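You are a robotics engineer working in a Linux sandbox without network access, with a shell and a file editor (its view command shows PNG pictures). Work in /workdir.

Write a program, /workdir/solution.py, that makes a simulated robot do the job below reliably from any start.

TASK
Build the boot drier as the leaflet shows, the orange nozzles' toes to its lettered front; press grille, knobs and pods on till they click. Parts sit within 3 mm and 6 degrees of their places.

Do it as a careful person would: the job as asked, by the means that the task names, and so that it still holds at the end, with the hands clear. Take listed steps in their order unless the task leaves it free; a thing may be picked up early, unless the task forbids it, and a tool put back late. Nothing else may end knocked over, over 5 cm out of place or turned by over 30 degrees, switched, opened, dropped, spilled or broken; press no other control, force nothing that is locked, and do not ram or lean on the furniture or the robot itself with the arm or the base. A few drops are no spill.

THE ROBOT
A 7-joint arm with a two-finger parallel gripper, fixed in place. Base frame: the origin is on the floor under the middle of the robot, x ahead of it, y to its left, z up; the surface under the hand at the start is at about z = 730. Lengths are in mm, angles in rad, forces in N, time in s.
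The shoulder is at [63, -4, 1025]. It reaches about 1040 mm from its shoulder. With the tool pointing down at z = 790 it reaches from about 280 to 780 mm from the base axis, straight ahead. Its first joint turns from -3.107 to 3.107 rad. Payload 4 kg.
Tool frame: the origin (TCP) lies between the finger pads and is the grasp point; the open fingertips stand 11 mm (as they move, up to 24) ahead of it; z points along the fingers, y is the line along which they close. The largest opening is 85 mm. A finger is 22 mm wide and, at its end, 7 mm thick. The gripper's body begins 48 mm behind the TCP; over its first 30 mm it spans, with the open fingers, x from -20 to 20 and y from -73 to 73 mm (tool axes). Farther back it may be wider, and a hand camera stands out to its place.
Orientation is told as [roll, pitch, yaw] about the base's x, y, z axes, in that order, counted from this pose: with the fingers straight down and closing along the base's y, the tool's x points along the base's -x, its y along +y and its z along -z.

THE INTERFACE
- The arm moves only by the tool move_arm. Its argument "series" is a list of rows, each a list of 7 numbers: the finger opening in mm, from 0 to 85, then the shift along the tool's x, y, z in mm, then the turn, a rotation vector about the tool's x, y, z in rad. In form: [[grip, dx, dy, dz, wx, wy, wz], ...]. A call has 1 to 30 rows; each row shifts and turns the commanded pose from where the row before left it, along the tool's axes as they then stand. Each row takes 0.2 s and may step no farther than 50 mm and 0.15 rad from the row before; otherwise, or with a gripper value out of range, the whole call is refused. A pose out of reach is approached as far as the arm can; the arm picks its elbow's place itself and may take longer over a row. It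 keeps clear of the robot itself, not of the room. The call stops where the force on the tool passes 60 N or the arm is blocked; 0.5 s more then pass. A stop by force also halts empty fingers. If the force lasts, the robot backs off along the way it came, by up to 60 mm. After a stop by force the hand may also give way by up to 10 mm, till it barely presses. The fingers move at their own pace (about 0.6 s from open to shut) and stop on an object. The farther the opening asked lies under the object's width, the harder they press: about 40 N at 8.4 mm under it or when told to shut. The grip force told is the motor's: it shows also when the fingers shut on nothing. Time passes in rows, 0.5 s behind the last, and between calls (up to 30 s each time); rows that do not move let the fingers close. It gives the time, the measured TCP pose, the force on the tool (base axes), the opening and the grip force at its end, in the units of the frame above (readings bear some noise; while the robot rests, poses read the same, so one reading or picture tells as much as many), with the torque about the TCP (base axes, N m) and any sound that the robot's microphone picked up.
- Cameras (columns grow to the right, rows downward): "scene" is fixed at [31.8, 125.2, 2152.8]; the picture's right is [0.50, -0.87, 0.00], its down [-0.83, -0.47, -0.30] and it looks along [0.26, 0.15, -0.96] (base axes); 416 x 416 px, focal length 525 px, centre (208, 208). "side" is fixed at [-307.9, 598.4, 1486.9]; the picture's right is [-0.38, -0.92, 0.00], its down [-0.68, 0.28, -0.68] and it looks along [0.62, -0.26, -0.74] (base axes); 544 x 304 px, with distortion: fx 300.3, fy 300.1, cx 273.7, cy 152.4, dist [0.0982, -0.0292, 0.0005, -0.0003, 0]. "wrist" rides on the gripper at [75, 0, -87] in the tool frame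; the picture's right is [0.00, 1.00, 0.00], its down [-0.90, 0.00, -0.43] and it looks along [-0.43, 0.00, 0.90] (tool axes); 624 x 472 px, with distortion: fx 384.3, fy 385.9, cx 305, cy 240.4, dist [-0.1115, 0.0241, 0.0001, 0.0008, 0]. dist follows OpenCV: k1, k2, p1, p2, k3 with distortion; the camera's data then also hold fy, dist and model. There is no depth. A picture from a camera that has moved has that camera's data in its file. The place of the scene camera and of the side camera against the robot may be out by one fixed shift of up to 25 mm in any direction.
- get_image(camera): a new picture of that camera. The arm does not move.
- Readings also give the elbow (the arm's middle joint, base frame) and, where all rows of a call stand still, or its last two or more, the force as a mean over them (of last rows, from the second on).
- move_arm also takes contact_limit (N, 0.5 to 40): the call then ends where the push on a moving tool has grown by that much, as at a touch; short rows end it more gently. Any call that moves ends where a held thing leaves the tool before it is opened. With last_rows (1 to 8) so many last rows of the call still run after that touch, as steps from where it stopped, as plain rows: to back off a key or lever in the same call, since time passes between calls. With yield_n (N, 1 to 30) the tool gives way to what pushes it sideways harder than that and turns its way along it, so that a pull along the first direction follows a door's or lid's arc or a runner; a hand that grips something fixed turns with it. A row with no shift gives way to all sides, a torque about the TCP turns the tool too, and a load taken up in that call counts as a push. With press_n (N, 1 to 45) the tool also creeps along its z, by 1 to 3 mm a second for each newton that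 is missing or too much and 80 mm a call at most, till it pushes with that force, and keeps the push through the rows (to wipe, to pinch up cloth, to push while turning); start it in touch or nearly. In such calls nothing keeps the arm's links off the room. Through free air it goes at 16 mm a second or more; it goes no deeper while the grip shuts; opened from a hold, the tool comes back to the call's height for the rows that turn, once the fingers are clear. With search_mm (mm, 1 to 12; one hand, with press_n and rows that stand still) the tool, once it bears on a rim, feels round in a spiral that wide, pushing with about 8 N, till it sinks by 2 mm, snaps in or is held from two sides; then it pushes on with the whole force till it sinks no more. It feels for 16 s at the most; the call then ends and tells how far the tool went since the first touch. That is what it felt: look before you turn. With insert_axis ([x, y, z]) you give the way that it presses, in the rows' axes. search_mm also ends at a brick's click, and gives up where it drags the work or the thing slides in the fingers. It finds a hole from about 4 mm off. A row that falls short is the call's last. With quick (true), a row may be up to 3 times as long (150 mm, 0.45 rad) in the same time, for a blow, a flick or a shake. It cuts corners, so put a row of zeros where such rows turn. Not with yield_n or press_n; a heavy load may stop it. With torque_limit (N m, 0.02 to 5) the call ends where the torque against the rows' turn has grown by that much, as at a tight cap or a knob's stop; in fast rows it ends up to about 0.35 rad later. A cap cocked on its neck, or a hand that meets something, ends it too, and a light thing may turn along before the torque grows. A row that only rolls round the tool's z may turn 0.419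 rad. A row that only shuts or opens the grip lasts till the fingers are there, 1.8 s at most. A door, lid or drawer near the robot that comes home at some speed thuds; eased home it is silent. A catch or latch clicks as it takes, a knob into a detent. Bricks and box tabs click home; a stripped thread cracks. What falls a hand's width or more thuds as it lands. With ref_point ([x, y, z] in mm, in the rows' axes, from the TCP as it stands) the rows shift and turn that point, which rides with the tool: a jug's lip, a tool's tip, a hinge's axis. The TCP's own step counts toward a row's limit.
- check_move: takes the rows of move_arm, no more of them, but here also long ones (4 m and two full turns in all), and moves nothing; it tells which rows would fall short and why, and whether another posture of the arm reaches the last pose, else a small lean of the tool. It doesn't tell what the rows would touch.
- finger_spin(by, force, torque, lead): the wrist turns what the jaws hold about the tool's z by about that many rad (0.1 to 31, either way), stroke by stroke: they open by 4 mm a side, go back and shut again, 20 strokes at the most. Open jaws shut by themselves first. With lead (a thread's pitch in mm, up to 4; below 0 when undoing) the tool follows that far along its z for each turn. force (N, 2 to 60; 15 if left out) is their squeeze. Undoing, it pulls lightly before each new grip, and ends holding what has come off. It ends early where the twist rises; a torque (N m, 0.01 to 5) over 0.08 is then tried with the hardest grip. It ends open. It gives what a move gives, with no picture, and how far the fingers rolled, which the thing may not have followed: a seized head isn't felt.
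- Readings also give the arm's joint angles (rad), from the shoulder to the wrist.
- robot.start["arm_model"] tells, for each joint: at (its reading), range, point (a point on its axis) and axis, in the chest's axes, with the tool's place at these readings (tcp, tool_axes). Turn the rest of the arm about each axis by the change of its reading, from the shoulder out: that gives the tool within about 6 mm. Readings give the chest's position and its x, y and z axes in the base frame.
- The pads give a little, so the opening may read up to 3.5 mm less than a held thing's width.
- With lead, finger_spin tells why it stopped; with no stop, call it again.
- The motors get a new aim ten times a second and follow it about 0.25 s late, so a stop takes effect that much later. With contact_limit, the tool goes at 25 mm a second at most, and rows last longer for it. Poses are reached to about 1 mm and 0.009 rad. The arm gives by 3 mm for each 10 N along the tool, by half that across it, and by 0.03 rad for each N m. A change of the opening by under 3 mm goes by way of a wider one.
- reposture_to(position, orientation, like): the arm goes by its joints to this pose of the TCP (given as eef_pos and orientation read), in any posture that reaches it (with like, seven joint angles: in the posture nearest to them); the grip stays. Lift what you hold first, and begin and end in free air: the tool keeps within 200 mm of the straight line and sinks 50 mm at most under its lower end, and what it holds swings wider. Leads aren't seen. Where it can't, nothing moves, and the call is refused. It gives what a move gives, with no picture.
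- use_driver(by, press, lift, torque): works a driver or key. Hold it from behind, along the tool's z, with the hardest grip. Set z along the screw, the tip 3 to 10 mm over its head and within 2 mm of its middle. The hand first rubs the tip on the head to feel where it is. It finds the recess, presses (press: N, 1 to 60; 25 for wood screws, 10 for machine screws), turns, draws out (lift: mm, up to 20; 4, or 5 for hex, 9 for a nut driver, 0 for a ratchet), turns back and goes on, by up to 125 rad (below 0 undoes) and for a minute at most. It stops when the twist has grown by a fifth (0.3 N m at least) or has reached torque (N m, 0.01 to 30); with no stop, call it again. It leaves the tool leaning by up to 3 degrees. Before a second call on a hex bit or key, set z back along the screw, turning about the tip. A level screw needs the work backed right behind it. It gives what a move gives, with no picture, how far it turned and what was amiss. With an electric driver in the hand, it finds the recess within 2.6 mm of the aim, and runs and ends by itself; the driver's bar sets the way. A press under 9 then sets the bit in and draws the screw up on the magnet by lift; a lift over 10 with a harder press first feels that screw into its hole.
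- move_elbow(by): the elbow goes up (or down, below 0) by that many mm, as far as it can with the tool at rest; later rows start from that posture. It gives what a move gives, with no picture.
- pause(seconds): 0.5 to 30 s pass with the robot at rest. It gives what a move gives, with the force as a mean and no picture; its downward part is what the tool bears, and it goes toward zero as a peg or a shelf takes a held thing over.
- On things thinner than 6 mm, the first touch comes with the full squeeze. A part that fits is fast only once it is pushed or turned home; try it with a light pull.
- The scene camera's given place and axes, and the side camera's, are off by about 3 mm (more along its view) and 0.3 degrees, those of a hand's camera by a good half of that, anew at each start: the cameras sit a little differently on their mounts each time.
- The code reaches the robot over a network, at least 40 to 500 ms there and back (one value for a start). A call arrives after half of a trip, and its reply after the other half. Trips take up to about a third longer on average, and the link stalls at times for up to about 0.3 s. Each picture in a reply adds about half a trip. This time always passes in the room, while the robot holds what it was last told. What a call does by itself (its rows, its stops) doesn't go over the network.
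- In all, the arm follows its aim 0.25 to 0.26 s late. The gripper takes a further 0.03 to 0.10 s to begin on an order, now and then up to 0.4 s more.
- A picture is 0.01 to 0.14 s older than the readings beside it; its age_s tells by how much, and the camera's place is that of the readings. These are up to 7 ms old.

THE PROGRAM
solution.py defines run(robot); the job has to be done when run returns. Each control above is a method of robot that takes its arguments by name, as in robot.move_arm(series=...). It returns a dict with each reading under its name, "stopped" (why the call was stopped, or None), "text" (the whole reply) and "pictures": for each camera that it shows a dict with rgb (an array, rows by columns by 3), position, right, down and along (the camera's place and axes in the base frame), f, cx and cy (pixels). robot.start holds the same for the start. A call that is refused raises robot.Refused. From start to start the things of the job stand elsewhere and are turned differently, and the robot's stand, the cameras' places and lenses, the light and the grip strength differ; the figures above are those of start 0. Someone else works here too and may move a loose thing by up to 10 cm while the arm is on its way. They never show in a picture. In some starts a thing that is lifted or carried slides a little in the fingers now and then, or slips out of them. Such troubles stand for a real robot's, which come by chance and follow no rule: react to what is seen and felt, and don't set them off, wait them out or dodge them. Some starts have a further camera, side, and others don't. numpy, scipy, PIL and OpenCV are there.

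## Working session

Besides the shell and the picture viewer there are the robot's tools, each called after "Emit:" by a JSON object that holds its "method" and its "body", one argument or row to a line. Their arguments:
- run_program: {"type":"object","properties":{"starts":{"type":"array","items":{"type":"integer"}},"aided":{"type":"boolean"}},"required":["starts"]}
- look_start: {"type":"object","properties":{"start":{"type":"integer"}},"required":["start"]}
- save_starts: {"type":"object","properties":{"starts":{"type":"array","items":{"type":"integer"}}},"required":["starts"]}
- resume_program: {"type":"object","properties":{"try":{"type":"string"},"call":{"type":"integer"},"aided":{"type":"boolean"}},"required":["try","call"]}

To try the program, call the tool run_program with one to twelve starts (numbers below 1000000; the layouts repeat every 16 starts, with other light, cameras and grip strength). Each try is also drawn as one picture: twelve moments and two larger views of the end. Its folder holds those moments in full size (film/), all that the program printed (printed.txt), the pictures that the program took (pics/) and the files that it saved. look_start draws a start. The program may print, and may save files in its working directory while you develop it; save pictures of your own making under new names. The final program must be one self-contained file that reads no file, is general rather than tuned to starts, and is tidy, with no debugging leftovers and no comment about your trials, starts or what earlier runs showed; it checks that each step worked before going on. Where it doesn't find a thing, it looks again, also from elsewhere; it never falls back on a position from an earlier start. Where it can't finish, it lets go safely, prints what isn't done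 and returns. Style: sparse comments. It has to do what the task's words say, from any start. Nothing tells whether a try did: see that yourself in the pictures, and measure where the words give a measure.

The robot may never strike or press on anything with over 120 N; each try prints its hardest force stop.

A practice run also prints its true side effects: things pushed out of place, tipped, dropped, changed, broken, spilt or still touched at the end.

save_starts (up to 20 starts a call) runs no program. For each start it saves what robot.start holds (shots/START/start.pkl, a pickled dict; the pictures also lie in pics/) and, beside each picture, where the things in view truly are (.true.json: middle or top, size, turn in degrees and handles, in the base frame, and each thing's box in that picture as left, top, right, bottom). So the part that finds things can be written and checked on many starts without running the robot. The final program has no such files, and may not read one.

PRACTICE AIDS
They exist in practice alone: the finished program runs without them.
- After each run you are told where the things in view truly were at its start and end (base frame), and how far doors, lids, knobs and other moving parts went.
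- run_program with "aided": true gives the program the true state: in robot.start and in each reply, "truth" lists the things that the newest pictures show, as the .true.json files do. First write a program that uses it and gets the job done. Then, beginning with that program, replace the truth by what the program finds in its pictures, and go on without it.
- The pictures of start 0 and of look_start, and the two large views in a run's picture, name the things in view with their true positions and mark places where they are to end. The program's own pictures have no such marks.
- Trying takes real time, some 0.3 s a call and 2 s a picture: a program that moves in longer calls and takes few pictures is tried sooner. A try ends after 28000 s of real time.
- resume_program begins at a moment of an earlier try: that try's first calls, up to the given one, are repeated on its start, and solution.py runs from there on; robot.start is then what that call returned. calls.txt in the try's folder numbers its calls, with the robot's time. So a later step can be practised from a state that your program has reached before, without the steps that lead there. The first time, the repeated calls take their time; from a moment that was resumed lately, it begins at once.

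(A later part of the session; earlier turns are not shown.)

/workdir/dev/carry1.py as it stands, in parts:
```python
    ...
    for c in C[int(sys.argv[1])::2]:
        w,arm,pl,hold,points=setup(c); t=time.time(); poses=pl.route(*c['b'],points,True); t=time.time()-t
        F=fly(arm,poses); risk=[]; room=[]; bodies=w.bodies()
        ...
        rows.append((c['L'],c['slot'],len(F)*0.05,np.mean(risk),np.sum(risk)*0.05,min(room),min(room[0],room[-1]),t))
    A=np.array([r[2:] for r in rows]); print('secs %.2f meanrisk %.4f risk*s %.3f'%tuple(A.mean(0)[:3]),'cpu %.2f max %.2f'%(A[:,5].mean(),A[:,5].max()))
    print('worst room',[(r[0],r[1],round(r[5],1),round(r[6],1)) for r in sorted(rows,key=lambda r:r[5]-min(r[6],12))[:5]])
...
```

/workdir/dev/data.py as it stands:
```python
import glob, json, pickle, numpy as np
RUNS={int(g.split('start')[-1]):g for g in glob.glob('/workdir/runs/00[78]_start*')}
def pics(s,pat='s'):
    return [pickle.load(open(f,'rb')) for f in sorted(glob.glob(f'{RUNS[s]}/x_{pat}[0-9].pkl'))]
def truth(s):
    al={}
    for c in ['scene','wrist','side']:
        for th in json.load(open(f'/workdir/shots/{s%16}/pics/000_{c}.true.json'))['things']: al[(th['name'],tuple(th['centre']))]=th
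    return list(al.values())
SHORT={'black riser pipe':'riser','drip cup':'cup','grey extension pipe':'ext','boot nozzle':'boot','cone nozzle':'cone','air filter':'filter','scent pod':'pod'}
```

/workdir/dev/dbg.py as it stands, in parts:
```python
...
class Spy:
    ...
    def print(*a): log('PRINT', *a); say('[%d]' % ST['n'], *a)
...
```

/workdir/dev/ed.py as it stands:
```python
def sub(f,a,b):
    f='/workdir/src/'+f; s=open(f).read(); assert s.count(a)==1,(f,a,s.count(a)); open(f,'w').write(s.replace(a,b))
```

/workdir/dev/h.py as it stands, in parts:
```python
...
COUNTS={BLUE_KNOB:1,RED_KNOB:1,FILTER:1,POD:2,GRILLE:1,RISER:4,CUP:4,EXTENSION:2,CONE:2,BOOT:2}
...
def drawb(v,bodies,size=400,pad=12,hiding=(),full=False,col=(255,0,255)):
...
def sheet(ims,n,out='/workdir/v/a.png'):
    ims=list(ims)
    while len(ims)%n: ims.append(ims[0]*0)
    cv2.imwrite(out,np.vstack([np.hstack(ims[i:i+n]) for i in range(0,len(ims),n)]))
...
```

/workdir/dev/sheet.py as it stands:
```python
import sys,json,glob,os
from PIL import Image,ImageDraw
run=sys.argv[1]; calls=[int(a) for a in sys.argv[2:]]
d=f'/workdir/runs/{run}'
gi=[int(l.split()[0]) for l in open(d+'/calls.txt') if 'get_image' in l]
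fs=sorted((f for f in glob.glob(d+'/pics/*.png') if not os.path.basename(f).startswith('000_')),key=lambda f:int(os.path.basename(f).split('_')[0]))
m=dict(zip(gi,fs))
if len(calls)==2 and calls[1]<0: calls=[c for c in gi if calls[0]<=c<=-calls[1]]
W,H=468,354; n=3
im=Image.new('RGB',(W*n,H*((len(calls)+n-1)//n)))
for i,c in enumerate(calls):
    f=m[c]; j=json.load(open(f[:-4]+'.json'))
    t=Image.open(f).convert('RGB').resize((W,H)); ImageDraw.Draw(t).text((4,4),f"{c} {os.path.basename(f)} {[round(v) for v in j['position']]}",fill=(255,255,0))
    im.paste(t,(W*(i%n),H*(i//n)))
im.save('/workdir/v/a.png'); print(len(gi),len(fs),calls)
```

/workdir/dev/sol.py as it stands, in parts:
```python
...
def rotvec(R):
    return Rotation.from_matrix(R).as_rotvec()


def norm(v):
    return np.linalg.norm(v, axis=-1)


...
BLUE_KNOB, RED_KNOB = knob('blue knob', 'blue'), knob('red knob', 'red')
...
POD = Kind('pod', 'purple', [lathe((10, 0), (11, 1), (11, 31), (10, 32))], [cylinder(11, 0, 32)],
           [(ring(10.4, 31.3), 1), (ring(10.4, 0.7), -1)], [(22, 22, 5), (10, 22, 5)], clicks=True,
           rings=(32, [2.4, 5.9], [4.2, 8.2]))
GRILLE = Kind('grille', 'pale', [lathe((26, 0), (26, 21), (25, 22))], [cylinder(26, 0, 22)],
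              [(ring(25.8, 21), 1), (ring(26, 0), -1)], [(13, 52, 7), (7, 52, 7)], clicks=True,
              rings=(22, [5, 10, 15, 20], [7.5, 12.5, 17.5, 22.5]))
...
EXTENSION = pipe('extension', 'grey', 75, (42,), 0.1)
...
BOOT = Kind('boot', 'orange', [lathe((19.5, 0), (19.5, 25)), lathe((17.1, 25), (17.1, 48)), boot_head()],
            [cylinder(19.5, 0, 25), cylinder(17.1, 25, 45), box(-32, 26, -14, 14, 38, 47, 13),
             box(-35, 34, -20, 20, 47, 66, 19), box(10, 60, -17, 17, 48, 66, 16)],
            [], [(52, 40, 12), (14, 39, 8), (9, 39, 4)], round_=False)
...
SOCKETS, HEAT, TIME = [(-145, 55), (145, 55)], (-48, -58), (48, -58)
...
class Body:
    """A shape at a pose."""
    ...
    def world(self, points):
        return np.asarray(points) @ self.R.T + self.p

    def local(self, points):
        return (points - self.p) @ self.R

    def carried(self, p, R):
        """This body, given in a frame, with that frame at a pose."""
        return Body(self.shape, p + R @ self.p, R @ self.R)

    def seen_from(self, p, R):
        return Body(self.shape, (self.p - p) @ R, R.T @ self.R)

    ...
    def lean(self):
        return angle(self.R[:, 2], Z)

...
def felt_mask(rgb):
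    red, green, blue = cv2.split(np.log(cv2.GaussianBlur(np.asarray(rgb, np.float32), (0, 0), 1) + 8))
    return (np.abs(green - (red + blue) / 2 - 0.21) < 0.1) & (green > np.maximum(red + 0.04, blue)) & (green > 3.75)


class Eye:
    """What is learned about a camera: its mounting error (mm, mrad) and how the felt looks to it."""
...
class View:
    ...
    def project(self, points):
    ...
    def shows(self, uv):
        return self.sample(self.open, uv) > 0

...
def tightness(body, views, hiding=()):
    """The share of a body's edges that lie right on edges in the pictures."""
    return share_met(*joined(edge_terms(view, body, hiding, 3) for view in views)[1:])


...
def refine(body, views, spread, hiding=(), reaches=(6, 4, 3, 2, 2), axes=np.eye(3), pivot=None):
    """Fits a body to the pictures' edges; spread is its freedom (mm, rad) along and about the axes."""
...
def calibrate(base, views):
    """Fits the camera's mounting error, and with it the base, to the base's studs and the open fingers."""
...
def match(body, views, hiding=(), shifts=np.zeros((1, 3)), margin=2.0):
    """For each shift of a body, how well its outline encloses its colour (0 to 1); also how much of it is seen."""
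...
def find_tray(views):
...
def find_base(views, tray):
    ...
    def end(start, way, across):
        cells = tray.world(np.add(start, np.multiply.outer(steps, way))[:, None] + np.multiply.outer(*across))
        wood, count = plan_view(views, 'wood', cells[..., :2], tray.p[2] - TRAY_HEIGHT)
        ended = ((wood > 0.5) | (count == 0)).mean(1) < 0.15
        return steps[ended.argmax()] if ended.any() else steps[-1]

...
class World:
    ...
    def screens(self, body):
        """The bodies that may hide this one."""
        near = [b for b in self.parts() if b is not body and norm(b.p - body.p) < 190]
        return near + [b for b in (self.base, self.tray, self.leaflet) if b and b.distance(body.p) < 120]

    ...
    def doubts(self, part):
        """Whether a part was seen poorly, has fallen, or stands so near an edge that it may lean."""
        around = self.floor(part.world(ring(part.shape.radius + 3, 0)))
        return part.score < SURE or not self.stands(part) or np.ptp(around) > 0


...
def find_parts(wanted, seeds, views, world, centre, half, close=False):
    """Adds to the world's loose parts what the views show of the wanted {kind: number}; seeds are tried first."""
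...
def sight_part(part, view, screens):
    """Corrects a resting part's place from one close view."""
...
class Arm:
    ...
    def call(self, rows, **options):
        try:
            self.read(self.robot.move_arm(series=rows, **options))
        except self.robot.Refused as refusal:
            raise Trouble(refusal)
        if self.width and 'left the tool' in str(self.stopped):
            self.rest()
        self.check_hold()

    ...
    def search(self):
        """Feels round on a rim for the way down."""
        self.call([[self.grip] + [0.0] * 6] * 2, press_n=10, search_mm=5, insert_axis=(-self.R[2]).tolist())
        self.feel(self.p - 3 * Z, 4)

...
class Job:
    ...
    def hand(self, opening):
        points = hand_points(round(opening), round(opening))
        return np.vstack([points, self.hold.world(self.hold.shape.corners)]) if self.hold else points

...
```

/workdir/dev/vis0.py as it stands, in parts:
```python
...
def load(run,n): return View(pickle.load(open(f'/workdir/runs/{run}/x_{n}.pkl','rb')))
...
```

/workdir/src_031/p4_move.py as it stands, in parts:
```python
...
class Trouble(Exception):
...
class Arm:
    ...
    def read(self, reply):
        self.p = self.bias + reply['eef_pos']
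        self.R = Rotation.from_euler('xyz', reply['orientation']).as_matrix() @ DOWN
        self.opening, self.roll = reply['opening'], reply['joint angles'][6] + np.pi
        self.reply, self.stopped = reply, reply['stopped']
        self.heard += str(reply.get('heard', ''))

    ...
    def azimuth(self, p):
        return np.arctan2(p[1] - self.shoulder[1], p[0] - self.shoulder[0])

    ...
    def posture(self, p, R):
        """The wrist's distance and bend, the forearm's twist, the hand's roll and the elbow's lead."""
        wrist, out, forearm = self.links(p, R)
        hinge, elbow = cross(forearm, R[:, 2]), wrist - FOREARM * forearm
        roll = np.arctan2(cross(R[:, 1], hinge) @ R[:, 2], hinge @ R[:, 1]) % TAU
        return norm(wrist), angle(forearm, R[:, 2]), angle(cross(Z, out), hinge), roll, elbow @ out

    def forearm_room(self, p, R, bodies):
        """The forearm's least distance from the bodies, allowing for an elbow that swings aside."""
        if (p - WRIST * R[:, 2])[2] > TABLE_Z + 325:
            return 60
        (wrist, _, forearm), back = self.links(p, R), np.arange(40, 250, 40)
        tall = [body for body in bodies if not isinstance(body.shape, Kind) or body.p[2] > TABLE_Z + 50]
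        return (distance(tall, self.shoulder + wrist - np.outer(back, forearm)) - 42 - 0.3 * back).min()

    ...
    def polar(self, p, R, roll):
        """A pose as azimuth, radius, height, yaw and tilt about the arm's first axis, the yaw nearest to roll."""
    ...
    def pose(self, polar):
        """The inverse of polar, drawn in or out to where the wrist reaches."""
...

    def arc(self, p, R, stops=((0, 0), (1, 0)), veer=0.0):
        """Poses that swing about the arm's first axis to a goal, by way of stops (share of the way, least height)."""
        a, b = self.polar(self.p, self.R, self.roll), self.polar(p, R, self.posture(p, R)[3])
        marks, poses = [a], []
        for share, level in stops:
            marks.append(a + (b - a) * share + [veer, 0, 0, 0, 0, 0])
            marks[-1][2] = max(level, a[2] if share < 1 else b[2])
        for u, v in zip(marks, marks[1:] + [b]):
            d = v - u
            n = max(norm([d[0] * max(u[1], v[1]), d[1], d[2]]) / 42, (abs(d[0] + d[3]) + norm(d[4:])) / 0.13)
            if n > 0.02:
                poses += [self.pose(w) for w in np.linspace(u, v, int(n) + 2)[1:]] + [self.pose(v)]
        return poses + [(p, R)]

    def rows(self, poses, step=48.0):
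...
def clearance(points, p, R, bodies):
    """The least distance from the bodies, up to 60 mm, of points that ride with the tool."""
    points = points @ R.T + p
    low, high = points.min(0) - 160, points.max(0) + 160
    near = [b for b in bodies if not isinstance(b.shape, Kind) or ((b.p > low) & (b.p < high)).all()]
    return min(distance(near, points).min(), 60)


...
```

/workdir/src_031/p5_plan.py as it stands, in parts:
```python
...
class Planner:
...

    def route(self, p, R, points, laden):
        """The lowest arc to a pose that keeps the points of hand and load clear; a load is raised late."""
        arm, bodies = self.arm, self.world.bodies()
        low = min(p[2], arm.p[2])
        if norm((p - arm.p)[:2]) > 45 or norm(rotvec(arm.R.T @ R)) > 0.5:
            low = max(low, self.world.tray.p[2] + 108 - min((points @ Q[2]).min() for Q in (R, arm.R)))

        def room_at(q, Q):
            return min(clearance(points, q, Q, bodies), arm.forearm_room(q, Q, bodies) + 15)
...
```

```bash
cd /workdir/dev; python - <<'E'
from ed import sub
sub('p4_move.py','''    def arc(self, p, R, stops=((0, 0), (1, 0)), veer=0.0):
        """Poses that swing about the arm's first axis to a goal, by way of stops (share of the way, least height)."""
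        a, b = self.polar(self.p, self.R, self.roll), self.polar(p, R, self.posture(p, R)[3])
        marks, poses = [a], []
        for share, level in stops:
            marks.append(a + (b - a) * share + [veer, 0, 0, 0, 0, 0])
            marks[-1][2] = max(level, a[2] if share < 1 else b[2])
        for u, v in zip(marks, marks[1:] + [b]):
            d = v - u
            n = max(norm([d[0] * max(u[1], v[1]), d[1], d[2]]) / 42, (abs(d[0] + d[3]) + norm(d[4:])) / 0.13)
            if n > 0.02:
                poses += [self.pose(w) for w in np.linspace(u, v, int(n) + 2)[1:]] + [self.pose(v)]
        return poses + [(p, R)]
''','''    def ends(self, p, R):
        return self.polar(self.p, self.R, self.roll), self.polar(p, R, self.posture(p, R)[3])

    @staticmethod
    def legs(*marks):
        """Polar poses a row apart from mark to mark, with a halt at each."""
        poses = []
        for u, v in itertools.pairwise(marks):
            d = v - u
            n = max(norm([d[0] * max(u[1], v[1]), d[1], d[2]]) / 42, (abs(d[0] + d[3]) + norm(d[4:])) / 0.13)
            if n > 0.02:
                poses += [*np.linspace(u, v, int(n) + 2)[1:], v.copy()]
        return poses

    def arc(self, p, R, level=0.0, veer=0.0):
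        """Poses that swing about the arm's first axis to a goal, at no less than a level."""
        a, b = self.ends(p, R)
        tops = [end + [veer, 0, max(level - end[2], 0), 0, 0, 0] for end in (a, b)]
        return [self.pose(mark) for mark in self.legs(a, *tops, b)] + [(p, R)]
''')
s=open('/workdir/src/p5_plan.py').read()
i=s.index('    def route(')
s=s[:i]+'''    def room(self, points, p, R):
        bodies = self.world.bodies()
        return min(clearance(points, p, R, bodies), self.arm.forearm_room(p, R, bodies) + 15)

    def lack(self, points, poses):
        """By how much the room along a way falls short; infinite where it would touch."""
        poses = [(self.arm.p, self.arm.R)] + poses
        run = np.cumsum([0] + [norm(a[0] - b[0]) + 60 * norm(rotvec(a[1].T @ b[1]))
                               for a, b in itertools.pairwise(poses)])
        room = np.array([self.room(points, *pose) for pose in poses])
        wanted = np.minimum(20, np.minimum(room[0] + 0.2 * run, room[-1] + 0.2 * (run[-1] - run)) - 2)
        return np.maximum(wanted - room, 0).sum() if (room > np.minimum(wanted, 0)).all() else np.inf

    def route(self, p, R, points):
        """The lowest arc to a pose that keeps the points of the hand clear, also of a part that stands unseen."""
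        arm, low = self.arm, min(p[2], self.arm.p[2])
        if norm((p - arm.p)[:2]) > 45 or norm(rotvec(arm.R.T @ R)) > 0.5:
            low = max(low, self.world.tray.p[2] + 108 - min((points @ Q[2]).min() for Q in (R, arm.R)))
        tried, inward = [], np.sign(arm.azimuth(self.world.tray.p) - arm.azimuth(p))
        for veer, level in itertools.product((0, 0.15 * inward), low + np.arange(0, 300, 25)):
            poses = arm.arc(p, R, level, veer)
            tried.append((self.lack(points, poses) + 60 * abs(veer), poses))
            if tried[-1][0] == 60 * abs(veer):
                break
        cost, poses = min(tried, key=lambda way: way[0])
        if cost == np.inf:
            raise Trouble('there is no clear way')
        return poses

    def low_route(self, p, R, points):
        """A way, if there is one, that keeps a load low and off the table's edge, so that a fall does not lose it."""
        arm, tray, options = self.arm, self.world.tray, []
        a, b = arm.ends(p, R)
        for inward in INW:
            marks = np.array([a] + arm.legs(a, arm.polar(arm.p + inward * tray.R[:, 1], arm.R, arm.roll),
                                            np.r_[b[:2], a[2], b[3:]]))
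            for i in range(len(marks)):
                while self.room(points, *arm.pose(marks[i])) < 21 and marks[i, 2] < a[2] + 300:
                    marks[max(i - 1, 0):, 2] = marks[i, 2] + 8
            way = arm.legs(a, marks[0]) + [*marks[1:]] + arm.legs(marks[-1], b)
            poses = [arm.pose(mark) for mark in way] + [(p, R)]
            _, depth, height = tray.local(np.array([q for q, _ in poses])).T
            depth = depth + tray.shape.solids[0][1][1] + 30
            options.append((np.exp(-depth / (0.5 * height)).sum() + 0.01 * len(poses), poses))
        return next((poses for _, poses in sorted(options, key=lambda option: option[0])
                     if self.lack(points, poses) < 1), None)
'''
open('/workdir/src/p5_plan.py','w').write(s)
s=open('carry1.py').read().replace("poses=pl.route(*c['b'],points,True);","poses=pl.low_route(*c['b'],points); miss+=poses is None; poses=poses or pl.route(*c['b'],points);").replace("    rows=[]\n","    rows=[]; miss=0; import sol; sol.INW=eval(sys.argv[2])\n").replace("    A=np.array","    print('fallback',miss); A=np.array")
open('carry1.py','w').write(s)
E
export OMP_NUM_THREADS=1 OPENBLAS_NUM_THREADS=1; python -c "import h"; for o in "(0,)" "(0,45,90)"; do echo $o; (python carry1.py 0 "$o" & python carry1.py 1 "$o"; wait) | sed 's/np.float64//g'; done
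```

```text
(0,)
fallback 2
secs 5.23 meanrisk 0.0390 risk*s 0.207 cpu 0.07 max 0.66
worst room [(14, 'filter', (11.1), (11.1)), (3, 'blue knob', (8.1), (8.1)), (5, 'right pod', (11.3), (11.3)), (7, 'right pod', (8.0), (8.0)), (7, 'right extension', (10.7), (10.7))]
worst risk [(6, 'blue knob', (0.19)), (5, 'left cone', (0.17)), (13, 'blue knob', (0.16)), (5, 'blue knob', (0.13)), (10, 'right extension', (0.12)), (14, 'front left cup', (0.11))]
fallback 6
secs 5.11 meanrisk 0.0420 risk*s 0.214 cpu 0.08 max 0.66
worst room [(15, 'right boot', (9.1), (14.6)), (2, 'red knob', (9.9), (9.9)), (2, 'front right cup', (4.9), (4.9)), (6, 'right extension', (9.3), (9.3)), (6, 'right boot', (8.6), (8.6))]
worst risk [(10, 'front right riser', (0.16)), (7, 'grille', (0.13)), (5, 'red knob', (0.12)), (2, 'rear right cup', (0.12)), (0, 'red knob', (0.1)), (3, 'left pod', (0.1))]
(0,45,90)
fallback 1
secs 5.66 meanrisk 0.0332 risk*s 0.188 cpu 0.16 max 0.79
worst room [(7, 'right extension', (10.7), (10.7)), (14, 'filter', (11.1), (11.1)), (3, 'blue knob', (8.1), (8.1)), (5, 'right pod', (11.3), (11.3)), (7, 'right pod', (8.0), (8.0))]
worst risk [(6, 'blue knob', (0.19)), (5, 'left cone', (0.17)), (5, 'blue knob', (0.13)), (13, 'blue knob', (0.12)), (14, 'front left cup', (0.11)), (10, 'right extension', (0.1))]
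fallback 6
secs 5.44 meanrisk 0.0352 risk*s 0.191 cpu 0.17 max 0.81
worst room [(15, 'right boot', (9.1), (14.6)), (2, 'red knob', (9.9), (9.9)), (2, 'front right cup', (4.9), (4.9)), (6, 'right extension', (9.3), (9.3)), (6, 'right boot', (8.6), (8.6))]
worst risk [(10, 'front right riser', (0.16)), (5, 'red knob', (0.12)), (3, 'left pod', (0.1)), (6, 'right boot', (0.1)), (5, 'grille', (0.1)), (2, 'rear right cup', (0.1))]
```

```bash
cd /workdir; awk '$1>50 && $1<135' runs/032_start48/calls.txt | sed 's/move_arm/m/;s/get_image/IMG/;s/pause/p/;s/ s / /' | tr '\n' ';'; echo; python dev/sheet.py 032_start48 55 -130
```

```text
51 88.3 m;52 89.5 p;53 89.7 IMG;54 95.2 m;55 96.3 p;56 96.5 IMG;57 97.7 m;58 102.5 m;59 103.7 m;60 104.8 m;61 106.0 m;62 107.2 p;63 107.5 IMG;64 109.7 m;65 114.0 m;66 115.2 p;67 115.3 IMG;68 116.8 m;69 117.7 m;70 118.6 m;71 120.0 m;72 121.3 p;73 121.5 IMG;74 132.0 m;75 133.2 m;76 134.5 m;77 136.7 m;78 138.6 m;79 139.8 p;80 140.0 IMG;81 141.8 m;82 143.0 p;83 143.2 IMG;84 144.8 m;85 145.7 m;86 146.6 m;87 148.1 m;88 149.2 p;89 149.4 IMG;90 160.5 m;91 161.7 m;92 163.0 m;93 165.1 m;94 167.0 m;95 168.2 p;96 168.4 IMG;97 170.2 m;98 171.4 p;99 171.6 IMG;100 173.2 m;101 174.1 m;102 175.1 m;103 176.5 m;104 177.7 p;105 177.9 IMG;106 187.4 m;107 188.6 m;108 189.8 m;109 191.9 m;110 193.8 m;111 195.1 p;112 195.3 IMG;113 197.0 p;114 198.2 p;115 198.4 IMG;116 203.6 m;117 204.8 p;118 205.0 IMG;119 206.9 m;120 208.4 m;121 209.8 m;122 211.3 m;123 214.5 m;124 215.7 p;125 215.9 IMG;126 218.1 m;127 219.4 p;128 219.6 IMG;129 221.8 m;130 223.0 p;131 223.2 IMG;132 225.4 m;133 226.6 p;134 226.8 IMG;
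139 139 [56, 63, 67, 73, 80, 83, 89, 96, 99, 105, 112, 115, 118, 125, 128]
```

View /workdir/v/a.png

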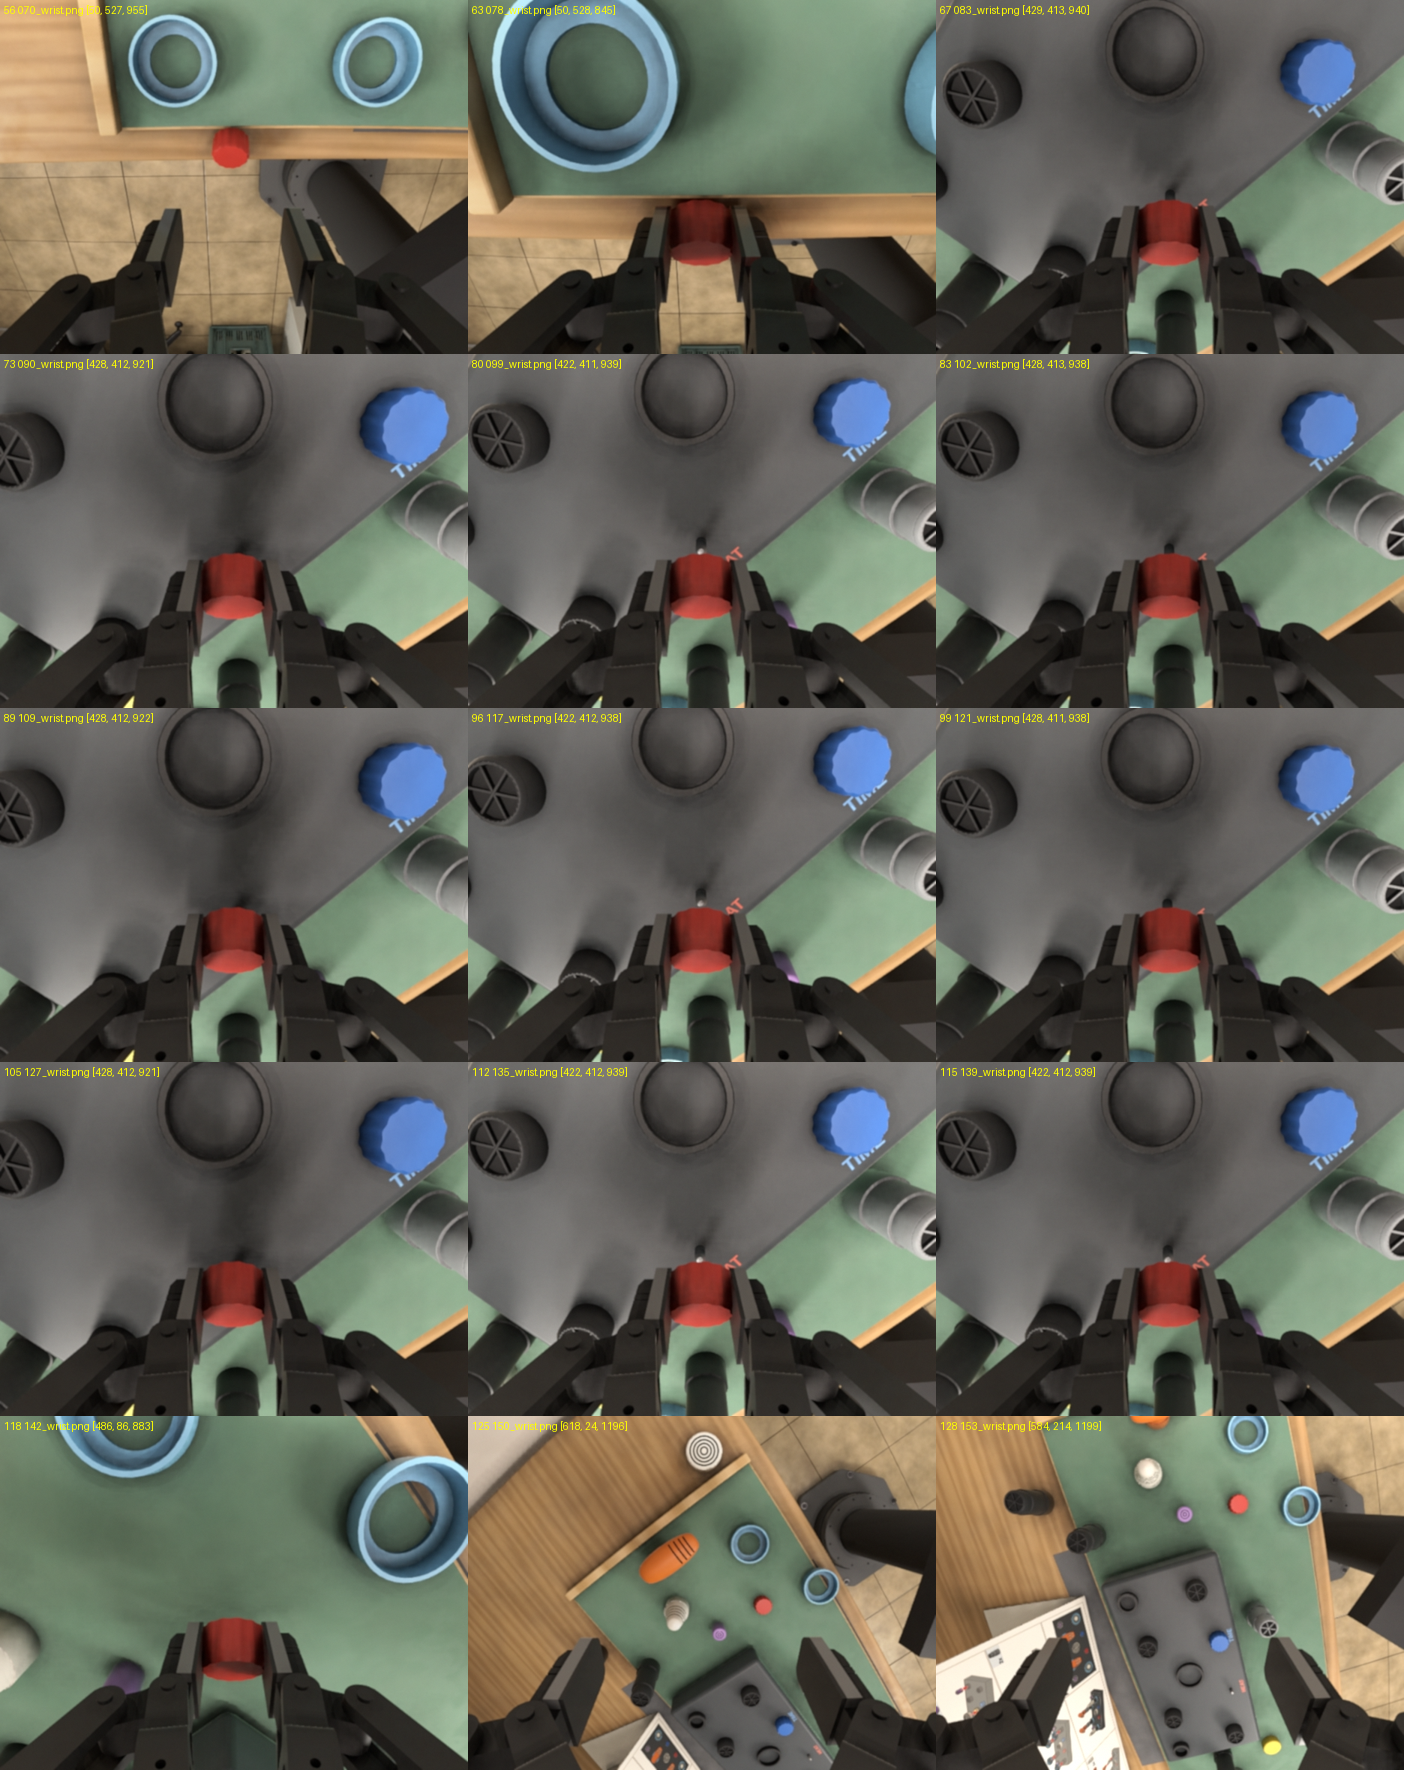

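```bash
cd /workdir/dev; cat > fin.py <<'E'
from h import *
class Fin:
    """pictures of a run of the final build, by call number"""
    def __init__(s,run):
        d=f'/workdir/runs/{run}'; gi=[int(l.split()[0]) for l in open(d+'/calls.txt') if 'get_image' in l]
        fs=sorted((f for f in glob.glob(d+'/pics/*.png') if not os.path.basename(f).startswith('000_')),key=lambda f:int(os.path.basename(f).split('_')[0]))
        s.m=dict(zip(gi,fs)); s.eye=Eye(); s.calls=[c for c in gi if 'wrist' in s.m[c]]
        V=[s.view(c) for c in s.calls[:10]]
        s.eye.felt=np.median(np.vstack([np.log(v.smooth+8)[felt_mask(v.rgb)&(v.open>0)][::20] for v in V]),0)
        tray=find_tray(V); s.V=V; s.w=World(V,tray,calibrate(find_base(V,tray),V))
    def view(s,c,op=85):
        f=s.m[c]; d=json.load(open(f[:-3]+'json')); d['rgb']=cv2.imread(f)[...,::-1]; return View(d,s.eye,op)
    def stock(s): return find_parts(dict(COUNTS),[],s.V,s.w,s.w.tray.p,620)
def fb(b): return '%s p%s lean%.1f yaw%.1f sc%.2f' % (getattr(b.shape, 'name', ''), b.p.round(1), np.degrees(b.lean), np.degrees(np.arctan2(b.R[1, 0], b.R[0, 0])), b.score)
E
cat > t60.py <<'E'
from fin import *
r=Fin('032_start48'); w=r.w; print('eye',r.eye.error,'base',fb(w.base),'tray',w.tray.p)
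F=r.stock(); k=[p for p in F if p.shape is RED_KNOB][0]; print(fb(k),w.tray.local(k.p),w.doubts(k))
print(r.calls[10:22])
v=r.view(56,46); s=sight_part(k,v,w.screens(k)); print('sight',fb(s))
v2=r.view(63,27.3); 
for z in (-3,0,3):
    b=Body(RED_KNOB,s.p+z*Z); b=refine(b,[v2],[2,2,0.03,1e-4,1e-4,1e-4],(),(6,4,3,2)); print(z,fb(b),b.seen_from(*v2.hand).p,tightness(b,[v2]))
b=refine(Body(RED_KNOB,s.p),[v,v2],[2,2,5,0.1,0.1,1e-4],(),(6,4,3,2)); print('both',fb(b),b.seen_from(*v2.hand).p,tightness(b,[v,v2]))
h=b.seen_from(*v2.hand)
for c in (67,73,80,83,89):
    u=r.view(c,27.3); print(c,w.base.local(h.carried(*u.hand).p)-[*HEAT,0], u.hand[0])
sheet([drawb(v,[s]),drawb(v2,[b]),drawb(r.view(73,27.3),[h.carried(*r.view(73).hand)])],3)
E
python t60.py
```

```text
eye [-2.3   0.95 -2.16  0.62  5.72  1.29] base  p[426.5 420.2 797.3] lean0.0 yaw-45.0 sc0.00 tray [376.5  372.   742.27]
red knob p[ -3.1 474.6 730.3] lean0.0 yaw-0.2 sc0.81 [-340.97 -195.86  -12.  ] False
[34, 41, 45, 53, 56, 63, 67, 73, 80, 83, 89, 96]
sight red knob p[ -3.6 474.9 730.3] lean0.0 yaw-0.2 sc0.69
-3 red knob p[ -6.4 472.8 727.3] lean0.0 yaw0.0 sc0.00 [-3.79  0.69 30.68] 0.4219470532455798
0 red knob p[ -5.2 474.5 730.3] lean0.0 yaw0.0 sc0.00 [-1.74  0.28 27.69] 0.4324838078191974
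3 red knob p[ -4.5 475.3 733.3] lean0.0 yaw-0.0 sc0.00 [-0.7   0.17 24.69] 0.35188148532912855
both red knob p[ -3.2 475.  732. ] lean0.2 yaw0.0 sc0.00 [ 0.06  1.22 26.  ] 0.41187118558228086
67 [ 2.17  2.11 30.49] [354.47 414.11 853.77]
73 [ 1.47  0.46 10.93] [352.82 413.43 834.21]
80 [-1.13 -2.52 28.07] [348.43 413.04 851.34]
83 [ 1.81  1.   28.31] [353.44 413.65 851.58]
89 [ 2.27  0.71 11.5 ] [353.56 413.1  834.77]
```

View /workdir/v/a.png

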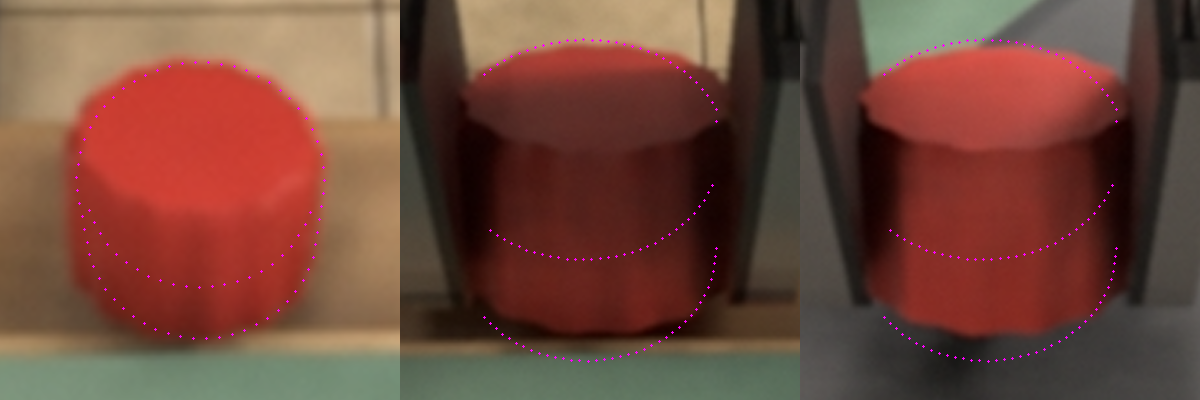

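```bash
cd /workdir; for r in 014_start32 012_start0 009_start0; do echo $r; grep -A9 "== red knob" runs/$r/log.txt | head -12 | cut -c1-190; done; echo; grep -A12 "== blue knob" runs/024_start105/log.txt | head -16 | cut -c1-190; python - <<'E'
import glob,re,collections,numpy as np
S=collections.defaultdict(list)
for f in glob.glob('/workdir/runs/01[45]_*/log.txt')+glob.glob('/workdir/runs/024_*/log.txt'):
    for l in open(f):
        if '  plan ' in l: k=re.search(r'plan (.*?) p\[.*lean([\d.]+)',l); kind=(k.group(1),float(k.group(2))<1)
        if '  hold ' in l: S[kind].append(float(l.split('sc')[-1]))
for k in sorted(S): print(k,len(S[k]),np.sort(S[k])[:6],np.median(S[k]))
E
```

```text
014_start32
53 92s == red knob
63 117s  examine red knob p[ -0.  474.7 733.2] lean2.9 yaw0.0 sc0.85 -> red knob p[  4.  477.5 735.6] lean28.4 yaw-67.7 sc0.96
63 117s  plan red knob p[  4.  477.5 735.6] lean28.4 yaw-67.7 sc0.96 tilt28 beta0 op 46 roll4.0 
67 133s  sight d [-0.6 -0.   0. ] sc0.98
74 146s  hold [-0.66  0.02 29.44] vs plan [-0.66  0.02  0.55] vs seen [-0.48  0.48  0.24] rot [0.  0.2 0.1] sc0.74
79 160s  track d [-0.  0.  0.] rot [ 0. -0. -0.] sc0.70
83 166s    . {'contact_limit': 6.0} [352.9, 413.8, 825.7] F [-2.9, -1.9, 2.0] op 27.2 snap  
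83 166s  low [-0.2 -0.1 18.9] [ 0.5 -0.  17.1] [ 0.4 -0.  13.6] [-0.4  0.2 -1.4] lean0.2
83 166s  home True [-0.4  0.2 -1.4] snap
87 170s  placed vs held [ 0.63 -0.34  1.41] vs seat [ 0.24 -0.16 -0.  ] sc0.75 
012_start0
232 455s == red knob
232 455s  plan red knob p[ -3.4 475.3 730.1] lean0.0 yaw-0.3 sc0.86 tilt0 beta0 op 46 roll2.2 
235 462s  sight d [ 1.4 -0.6  0. ] sc0.65
242 473s  hold [-2.2  -0.03 28.48] vs plan [-2.2  -0.03 -0.4 ] vs seen [-1.93  0.61 -0.01] rot [ 0.  -0.3 -0. ] sc0.44
244 479s    . {} [216.8, 469.5, 878.1] F [0.9, 0.0, 0.2] op 51.8 thud  
244 479s  DEV DROP row 6 of 18 [217. 470. 878.]
244 479s PRINT red knob: dev drop
245 480s  SURVEY
275 526s  onpost red knob 10 views d [-4.5 -4.2 13.9] lean0.5 misfit5.06 sc0.05
275 526s stock 19 of 19 ['red knob p[135.1 512.9 743.2] lean7.0 yaw0.1 sc0.86']
275 526s == red knob
284 551s  examine red knob p[135.1 512.9 743.2] lean7.0 yaw0.1 sc0.86 -> red knob p[135.9 513.  761.1] lean174.1 yaw-0.4 sc0.77
009_start0
66 111s == red knob
66 111s  plan red knob p[ -3.4 475.3 728. ] lean0.0 yaw-0.2 sc0.86 tilt0 beta0 op 46 roll2.2 
69 118s  sight d [0.2 0.4 0. ] sc0.70
76 130s  hold [-1.8  -0.   27.19] vs plan [-1.8 -0.  -0.7] vs seen [-1.59 -0.02  0.01] rot [0.1 0.4 0.1] sc0.50
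80 138s  track d [0. 0. 0.] rot [0. 0. 0.] sc0.50
86 145s    . {'contact_limit': 6.0} [354.8, 412.9, 832.0] F [-2.0, -0.6, 0.3] op 27.2  stopped in row 3: the force on the tool changed by as much as was asked; the commanded pose now lies on
86 145s  low [ 0.3 -1.9 19.4] [ 0.5  1.3 16.7] [-0.2 -0.4 15.4] [ 0.6  0.3 15.1] [ 0.2 -1.3 13.7] [ 0.1 -0.7 10.4]! lean0.3
87 154s    . {'press_n': 10, 'search_mm': 5, 'insert_axis': [np.float64(0.01199971200207359), np.float64(-0.004999619172512667), np.float64(0.9999155017900246)]} [347.9, 413.9, 822.2] F [0.7
88 156s    . {'contact_limit': 4} [347.8, 413.8, 822.6] F [0.6, 0.3, 0.7] op 27.2  stopped in row 1: the force on the tool changed by as much as was asked; the commanded pose now lies on the
89 157s    . {'contact_limit': 6.0} [347.9, 413.9, 822.7] F [-1.5, 0.1, 0.1] op 27.2  stopped in row 2: the force on the tool changed by as much as was asked; the commanded pose now lies on 
--
128 218s == red knob

31 39s == blue knob
31 39s  plan blue knob p[700.2 210.  742. ] lean0.0 yaw0.0 sc0.96 tilt0 beta0 op 46 roll1.5 
34 51s  sight d [ 0.5  0.2 -0. ] sc0.87
41 61s  hold [-0.74  0.08 29.49] vs plan [-0.74  0.08  0.6 ] vs seen [-0.25  0.08 -0.  ] rot [ 0.1 -0.1  0.1] sc0.66
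45 70s  track d [ 0. -0. -0.] rot [-0. -0.  0.] sc0.32
49 75s  low [ 1.1 -0.2 19.7] [ 1.1 -0.4 16.1] [ 0.2  1.6 14.6] [-0.6 -1.1 -3.3] lean0.1
50 77s    . {'contact_limit': 16} [384.9, 381.0, 821.0] F [-0.2, -1.0, 1.4] op 26.6  stopped in row 8: the force on the tool changed by as much as was asked; the commanded pose now lies on t
50 77s  home False [-0.3 -0.8 -5.7] 
53 80s  track d [ 0. -0.  0.] rot [ 0.  0. -0.] sc0.71
56 82s  track d [-0. -0. -0.] rot [0. 0. 0.] sc0.89
60 87s  low [-0.4 -0.3 20.7] [ 0.8 -0.4 16.1] [ 0.6 -0.7 15.2] [ 0.6 -0.3 -3. ] lean0.4
61 89s    . {'contact_limit': 16} [385.9, 381.6, 821.0] F [-0.7, 0.3, 0.9] op 26.6  stopped in row 8: the force on the tool changed by as much as was asked; the commanded pose now lies on th
61 89s  home False [ 0.4 -0.2 -5.7] 
--
117 160s == blue knob
117 160s  plan blue knob p[482.6 173.6 742. ] lean0.0 yaw90.2 sc0.92 tilt0 beta0 op 46 roll4.3 
('blue knob', False) 1 [0.89] 0.89
('blue knob', True) 27 [0.6  0.64 0.66 0.66 0.66 0.68] 0.73
('boot', False) 3 [0.79 0.84 0.9 ] 0.84
('boot', True) 54 [0.65 0.68 0.72 0.73 0.74 0.75] 0.82
('cone', True) 45 [0.65 0.69 0.69 0.7  0.71 0.71] 0.78
('cup', False) 4 [0.61 0.84 0.85 0.89] 0.845
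('cup', True) 92 [0.62 0.62 0.63 0.68 0.69 0.73] 0.83
('extension', False) 16 [0.69 0.71 0.74 0.75 0.76 0.78] 0.815
('extension', True) 45 [0.63 0.66 0.67 0.68 0.7  0.7 ] 0.75
('filter', False) 2 [0.78 0.82] 0.8
('filter', True) 22 [0.63 0.65 0.66 0.67 0.67 0.68] 0.71
('grille', False) 2 [0.69 0.89] 0.79
('grille', True) 21 [0.61 0.78 0.79 0.8  0.81 0.82] 0.85
('pod', False) 6 [0.58 0.62 0.68 0.72 0.76 0.81] 0.7
('pod', True) 49 [0.36 0.47 0.47 0.54 0.55 0.55] 0.6
('red knob', False) 5 [0.65 0.66 0.74 0.89 0.93] 0.74
('red knob', True) 26 [0.41 0.44 0.53 0.66 0.67 0.72] 0.76
('riser', False) 12 [0.66 0.75 0.78 0.78 0.79 0.8 ] 0.805
('riser', True) 101 [0.57 0.65 0.65 0.65 0.66 0.66] 0.73
```

```bash
cd /workdir; cat > dev/seq.py <<'E'
import sys,re
for run in sys.argv[1:]:
    L=[l.split() for l in open(f'/workdir/runs/{run}/calls.txt')]
    s=''.join({'move_arm':'m','pause':'p','get_image':'I'}.get(l[-1],'x') for l in L)
    print(run,[(m.start()+1,s[max(0,m.start()-14):m.start()+2]) for m in re.finditer(r'p(?!I)',s)])
E
python dev/seq.py 032_start48 032_start55 032_start58 032_start54 032_start51 032_start52
```

```text
032_start48 [(113, 'ImmmmpImmmmmpIpp'), (206, 'mmmpImpImmmmmmpm'), (679, 'pImpImpImpImpIpm')]
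032_start55 [(427, 'ImmpImpImmmmmmpm'), (671, 'pImpImpImpImpIpm')]
032_start58 [(149, 'mmmmmmpImpImmmpm'), (692, 'pImpImmmmmpImmpp'), (693, 'ImpImmmmmpImmppm'), (844, 'pImpImpImpImpIpm')]
032_start54 [(99, 'mpImpImmmmmpImpm'), (101, 'ImpImmmmmpImpmpm'), (599, 'pImpImpImpImpIpm')]
032_start51 [(169, 'ImpImpImpImmpIpm'), (250, 'pImpImmmmmpImmpp'), (251, 'ImpImmmmmpImmppm'), (745, 'pImpImpImpImpIpm')]
032_start52 [(367, 'pImpImmmmmpImmpp'), (368, 'ImpImmmmmpImmppm'), (428, 'mmmmmmmmmpImpIpm'), (624, 'pImpImpImpImpIpm')]
```

```bash
cd /workdir; cat > dev/sheet2.py <<'E'
import sys,json,glob,os
from PIL import Image,ImageDraw
T=[]
for a in sys.argv[1:]:
    run,c,nb,na=a.split(':'); c,nb,na=int(c),int(nb),int(na); d=f'/workdir/runs/{run}'
    gi=[int(l.split()[0]) for l in open(d+'/calls.txt') if 'get_image' in l]
    fs=sorted((f for f in glob.glob(d+'/pics/*.png') if not os.path.basename(f).startswith('000_')),key=lambda f:int(os.path.basename(f).split('_')[0]))
    m=dict(zip(gi,fs)); T+=[(run,k,m[k]) for k in [g for g in gi if g<=c][-nb:]+[g for g in gi if g>c][:na]]
W,H=416,315; n=4 if len(T)>6 else 3
im=Image.new('RGB',(W*n,H*((len(T)+n-1)//n)))
for i,(run,c,f) in enumerate(T):
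    j=json.load(open(f[:-4]+'.json')); t=Image.open(f).convert('RGB').resize((W,H)); ImageDraw.Draw(t).text((4,4),f"{run} {c} {[round(v) for v in j['position']]}",fill=(255,255,0)); im.paste(t,(W*(i%n),H*(i//n)))
im.save('/workdir/v/a.png')
E
python dev/sheet2.py 032_start48:206:1:1 032_start55:427:2:0 032_start58:149:2:0 032_start54:99:2:0 032_start54:140:4:0; sed -n '92,103p' runs/032_start54/calls.txt | tr '\n' ';'
```

```text
92 154.8 s move_arm;93 155.8 s move_arm;94 156.9 s move_arm;95 158.3 s move_arm;96 159.5 s pause;97 159.6 s get_image;98 161.8 s move_arm;99 162.9 s pause;100 163.7 s move_arm;101 164.8 s pause;102 166.5 s move_arm;103 171.0 s move_arm;
```

View /workdir/v/a.png

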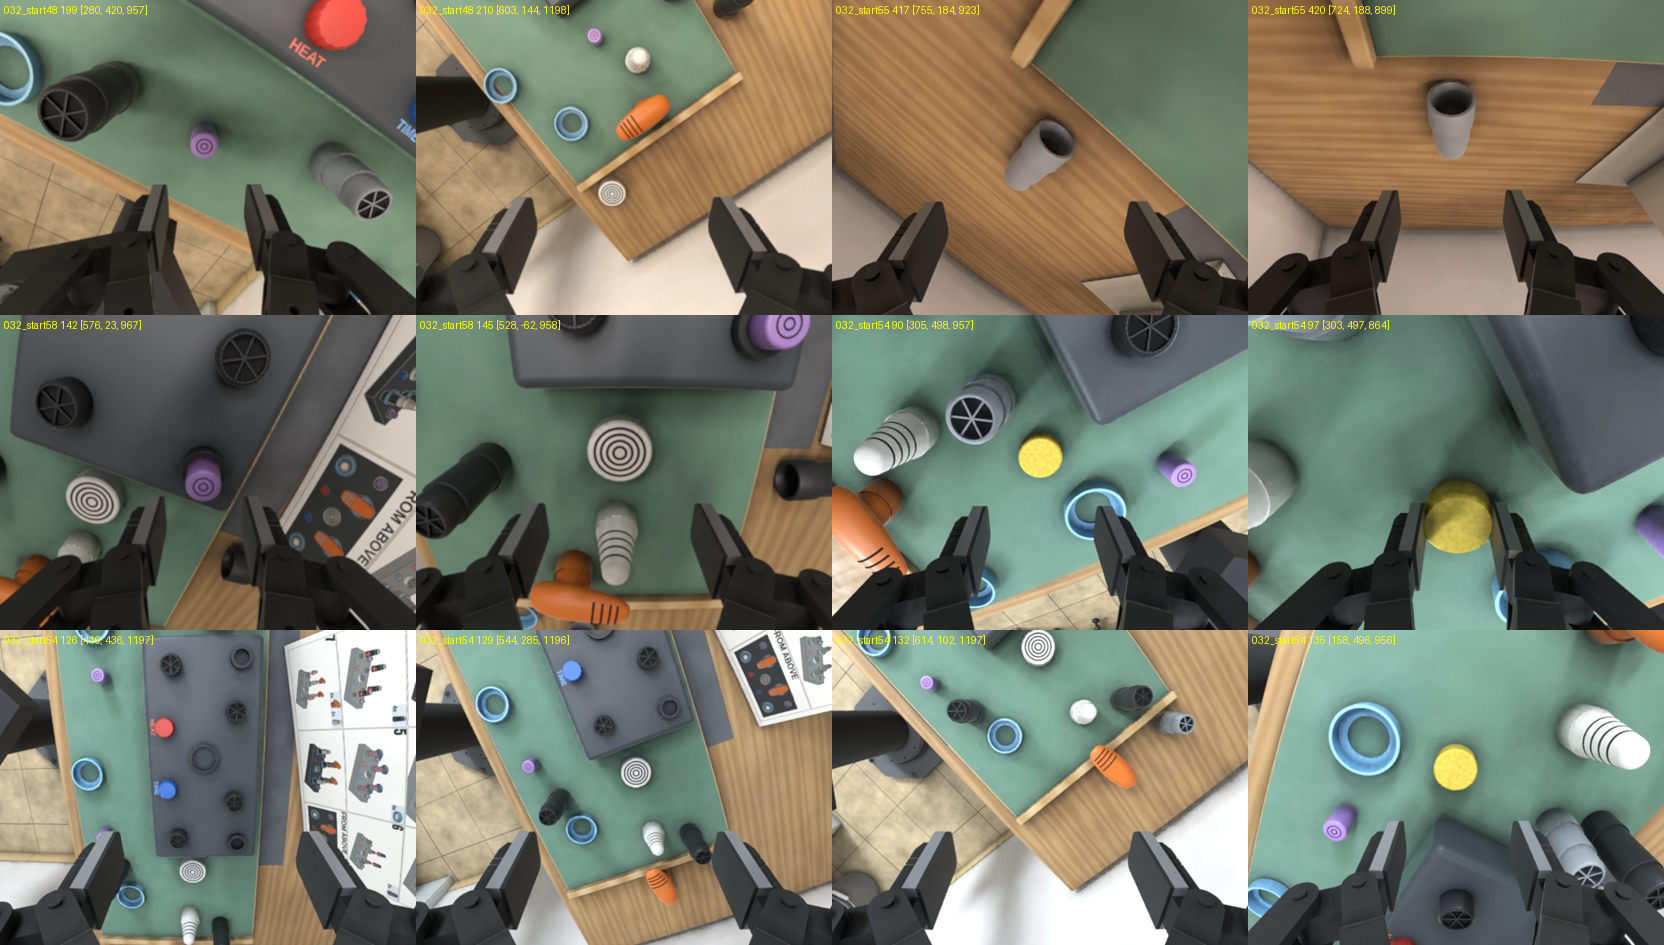

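```bash
cd /workdir/dev; cat > t61.py <<'E'
from fin import *
for run,c,kind in (('032_start48',206,POD),('032_start55',427,EXTENSION),('032_start58',149,GRILLE)):
    r=Fin(run); w=r.w; F=r.stock(); print(run,'before',[fb(p) for p in F if p.shape is kind])
    V=[r.view(k) for k in [k for k in r.calls if k>c][:10]]; w.loose=[]
    print('  after',[fb(p) for p in find_parts({kind:COUNTS[kind]},[],V,w,w.tray.p,620)])
E
python t61.py
```

```text
032_start48 before ['pod p[553.7 208.1 742.2] lean0.0 yaw-0.0 sc0.89', 'pod p[259.1 347.9 742.2] lean0.0 yaw0.0 sc0.75']
  after ['pod p[553.8 208.4 742.2] lean0.0 yaw-0.0 sc0.88', 'pod p[318.3 287.3 742.2] lean0.0 yaw0.0 sc0.75']
032_start55 before ['extension p[824.2 291.9 752.1] lean95.8 yaw134.9 sc1.00', 'extension p[284.1 721.9 742.4] lean0.0 yaw-0.0 sc0.73']
  after ['extension p[827.8 289.  751.9] lean95.7 yaw135.3 sc1.00', 'extension p[646.8 220.1 742.4] lean0.0 yaw-0.0 sc0.47']
032_start58 before ['grille p[ 527.5 -137.   742.3] lean0.0 yaw0.0 sc0.85']
  after ['grille p[ 469.8 -144.6  742.3] lean0.0 yaw0.0 sc0.86']
```

```bash
cd /workdir/dev; python seq.py 032_start49; cat > t62.py <<'E'
from fin import *
import re
for run,c,kind in (('032_start49',None,BOOT),('032_start51',169,GRILLE),('032_start52',428,EXTENSION)):
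    if c is None:
        L=[l.split() for l in open(f'/workdir/runs/{run}/calls.txt')]
        s=''.join({'move_arm':'m','pause':'p','get_image':'I'}.get(l[-1],'x') for l in L); c=[m.start()+1 for m in re.finditer(r'p(?!I)',s)][0]
    r=Fin(run); w=r.w; F=r.stock(); old=[p for p in F if p.shape is kind]; print(run,c,[fb(p) for p in old])
    for p in old:
        out=[]
        for k in r.calls:
            if k>c+3: break
            v=r.view(k,60)
            if not v.shows(v.project(p.middle)): continue
            sc,seen=match(p,[v],[w.base])
            if seen>0.6: out.append('%d:%.1f'%(k,sc[0]))
        print('   ',p.p.round(),' '.join(out[-22:]))
E
python t62.py
```

```text
032_start49 [(528, 'mpImmmmmmpImpIpm'), (612, 'pImpImpImpImpIpm')]
032_start49 528 ['boot p[572.2 156.2 742.3] lean0.0 yaw-42.8 sc0.98', 'boot p[ 39.5 721.8 742.3] lean0.0 yaw-135.0 sc0.58']
    [572. 156. 742.] 4:1.0 7:1.0 10:1.0 31:1.0 34:0.8 40:0.0 43:0.0 318:0.0 322:0.1 391:0.0 484:0.0 492:0.0 527:0.0 531:0.0
    [ 40. 722. 742.] 16:0.7 19:0.5 65:0.9 94:0.9 221:0.5 364:0.8 425:0.4 462:0.1 470:0.5 473:0.4 495:0.8 498:1.0 502:0.4 505:0.8 512:0.9
032_start51 169 ['grille p[ 377.1 -473.7  730.4] lean0.0 yaw-0.0 sc0.85']
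    [ 377. -474.  730.] 4:0.7 7:0.6 31:1.0 34:0.6 155:0.7 158:0.7 161:0.6 164:0.6 168:0.8 172:1.0
032_start52 428 ['extension p[667.8 202.2 742.2] lean0.0 yaw-0.0 sc0.84', 'extension p[283.  721.6 742.2] lean0.0 yaw0.0 sc0.79']
    [668. 202. 742.] 5:0.9 8:0.9 11:0.9 29:0.9 32:0.9 232:0.9 371:0.9 374:0.9 392:0.9 395:0.9 398:0.9 431:0.9
    [283. 722. 742.] 14:0.8 17:0.8 20:0.8 23:0.9 26:0.8 132:0.4 140:0.5 210:0.9 217:0.7 377:0.8 380:0.9 383:0.8 389:0.8 427:0.0
```

```bash
cd /workdir; python dev/sheet2.py 032_start49:43:4:0 032_start49:531:2:2 032_start51:169:4:0
```

```text
(no output)
```

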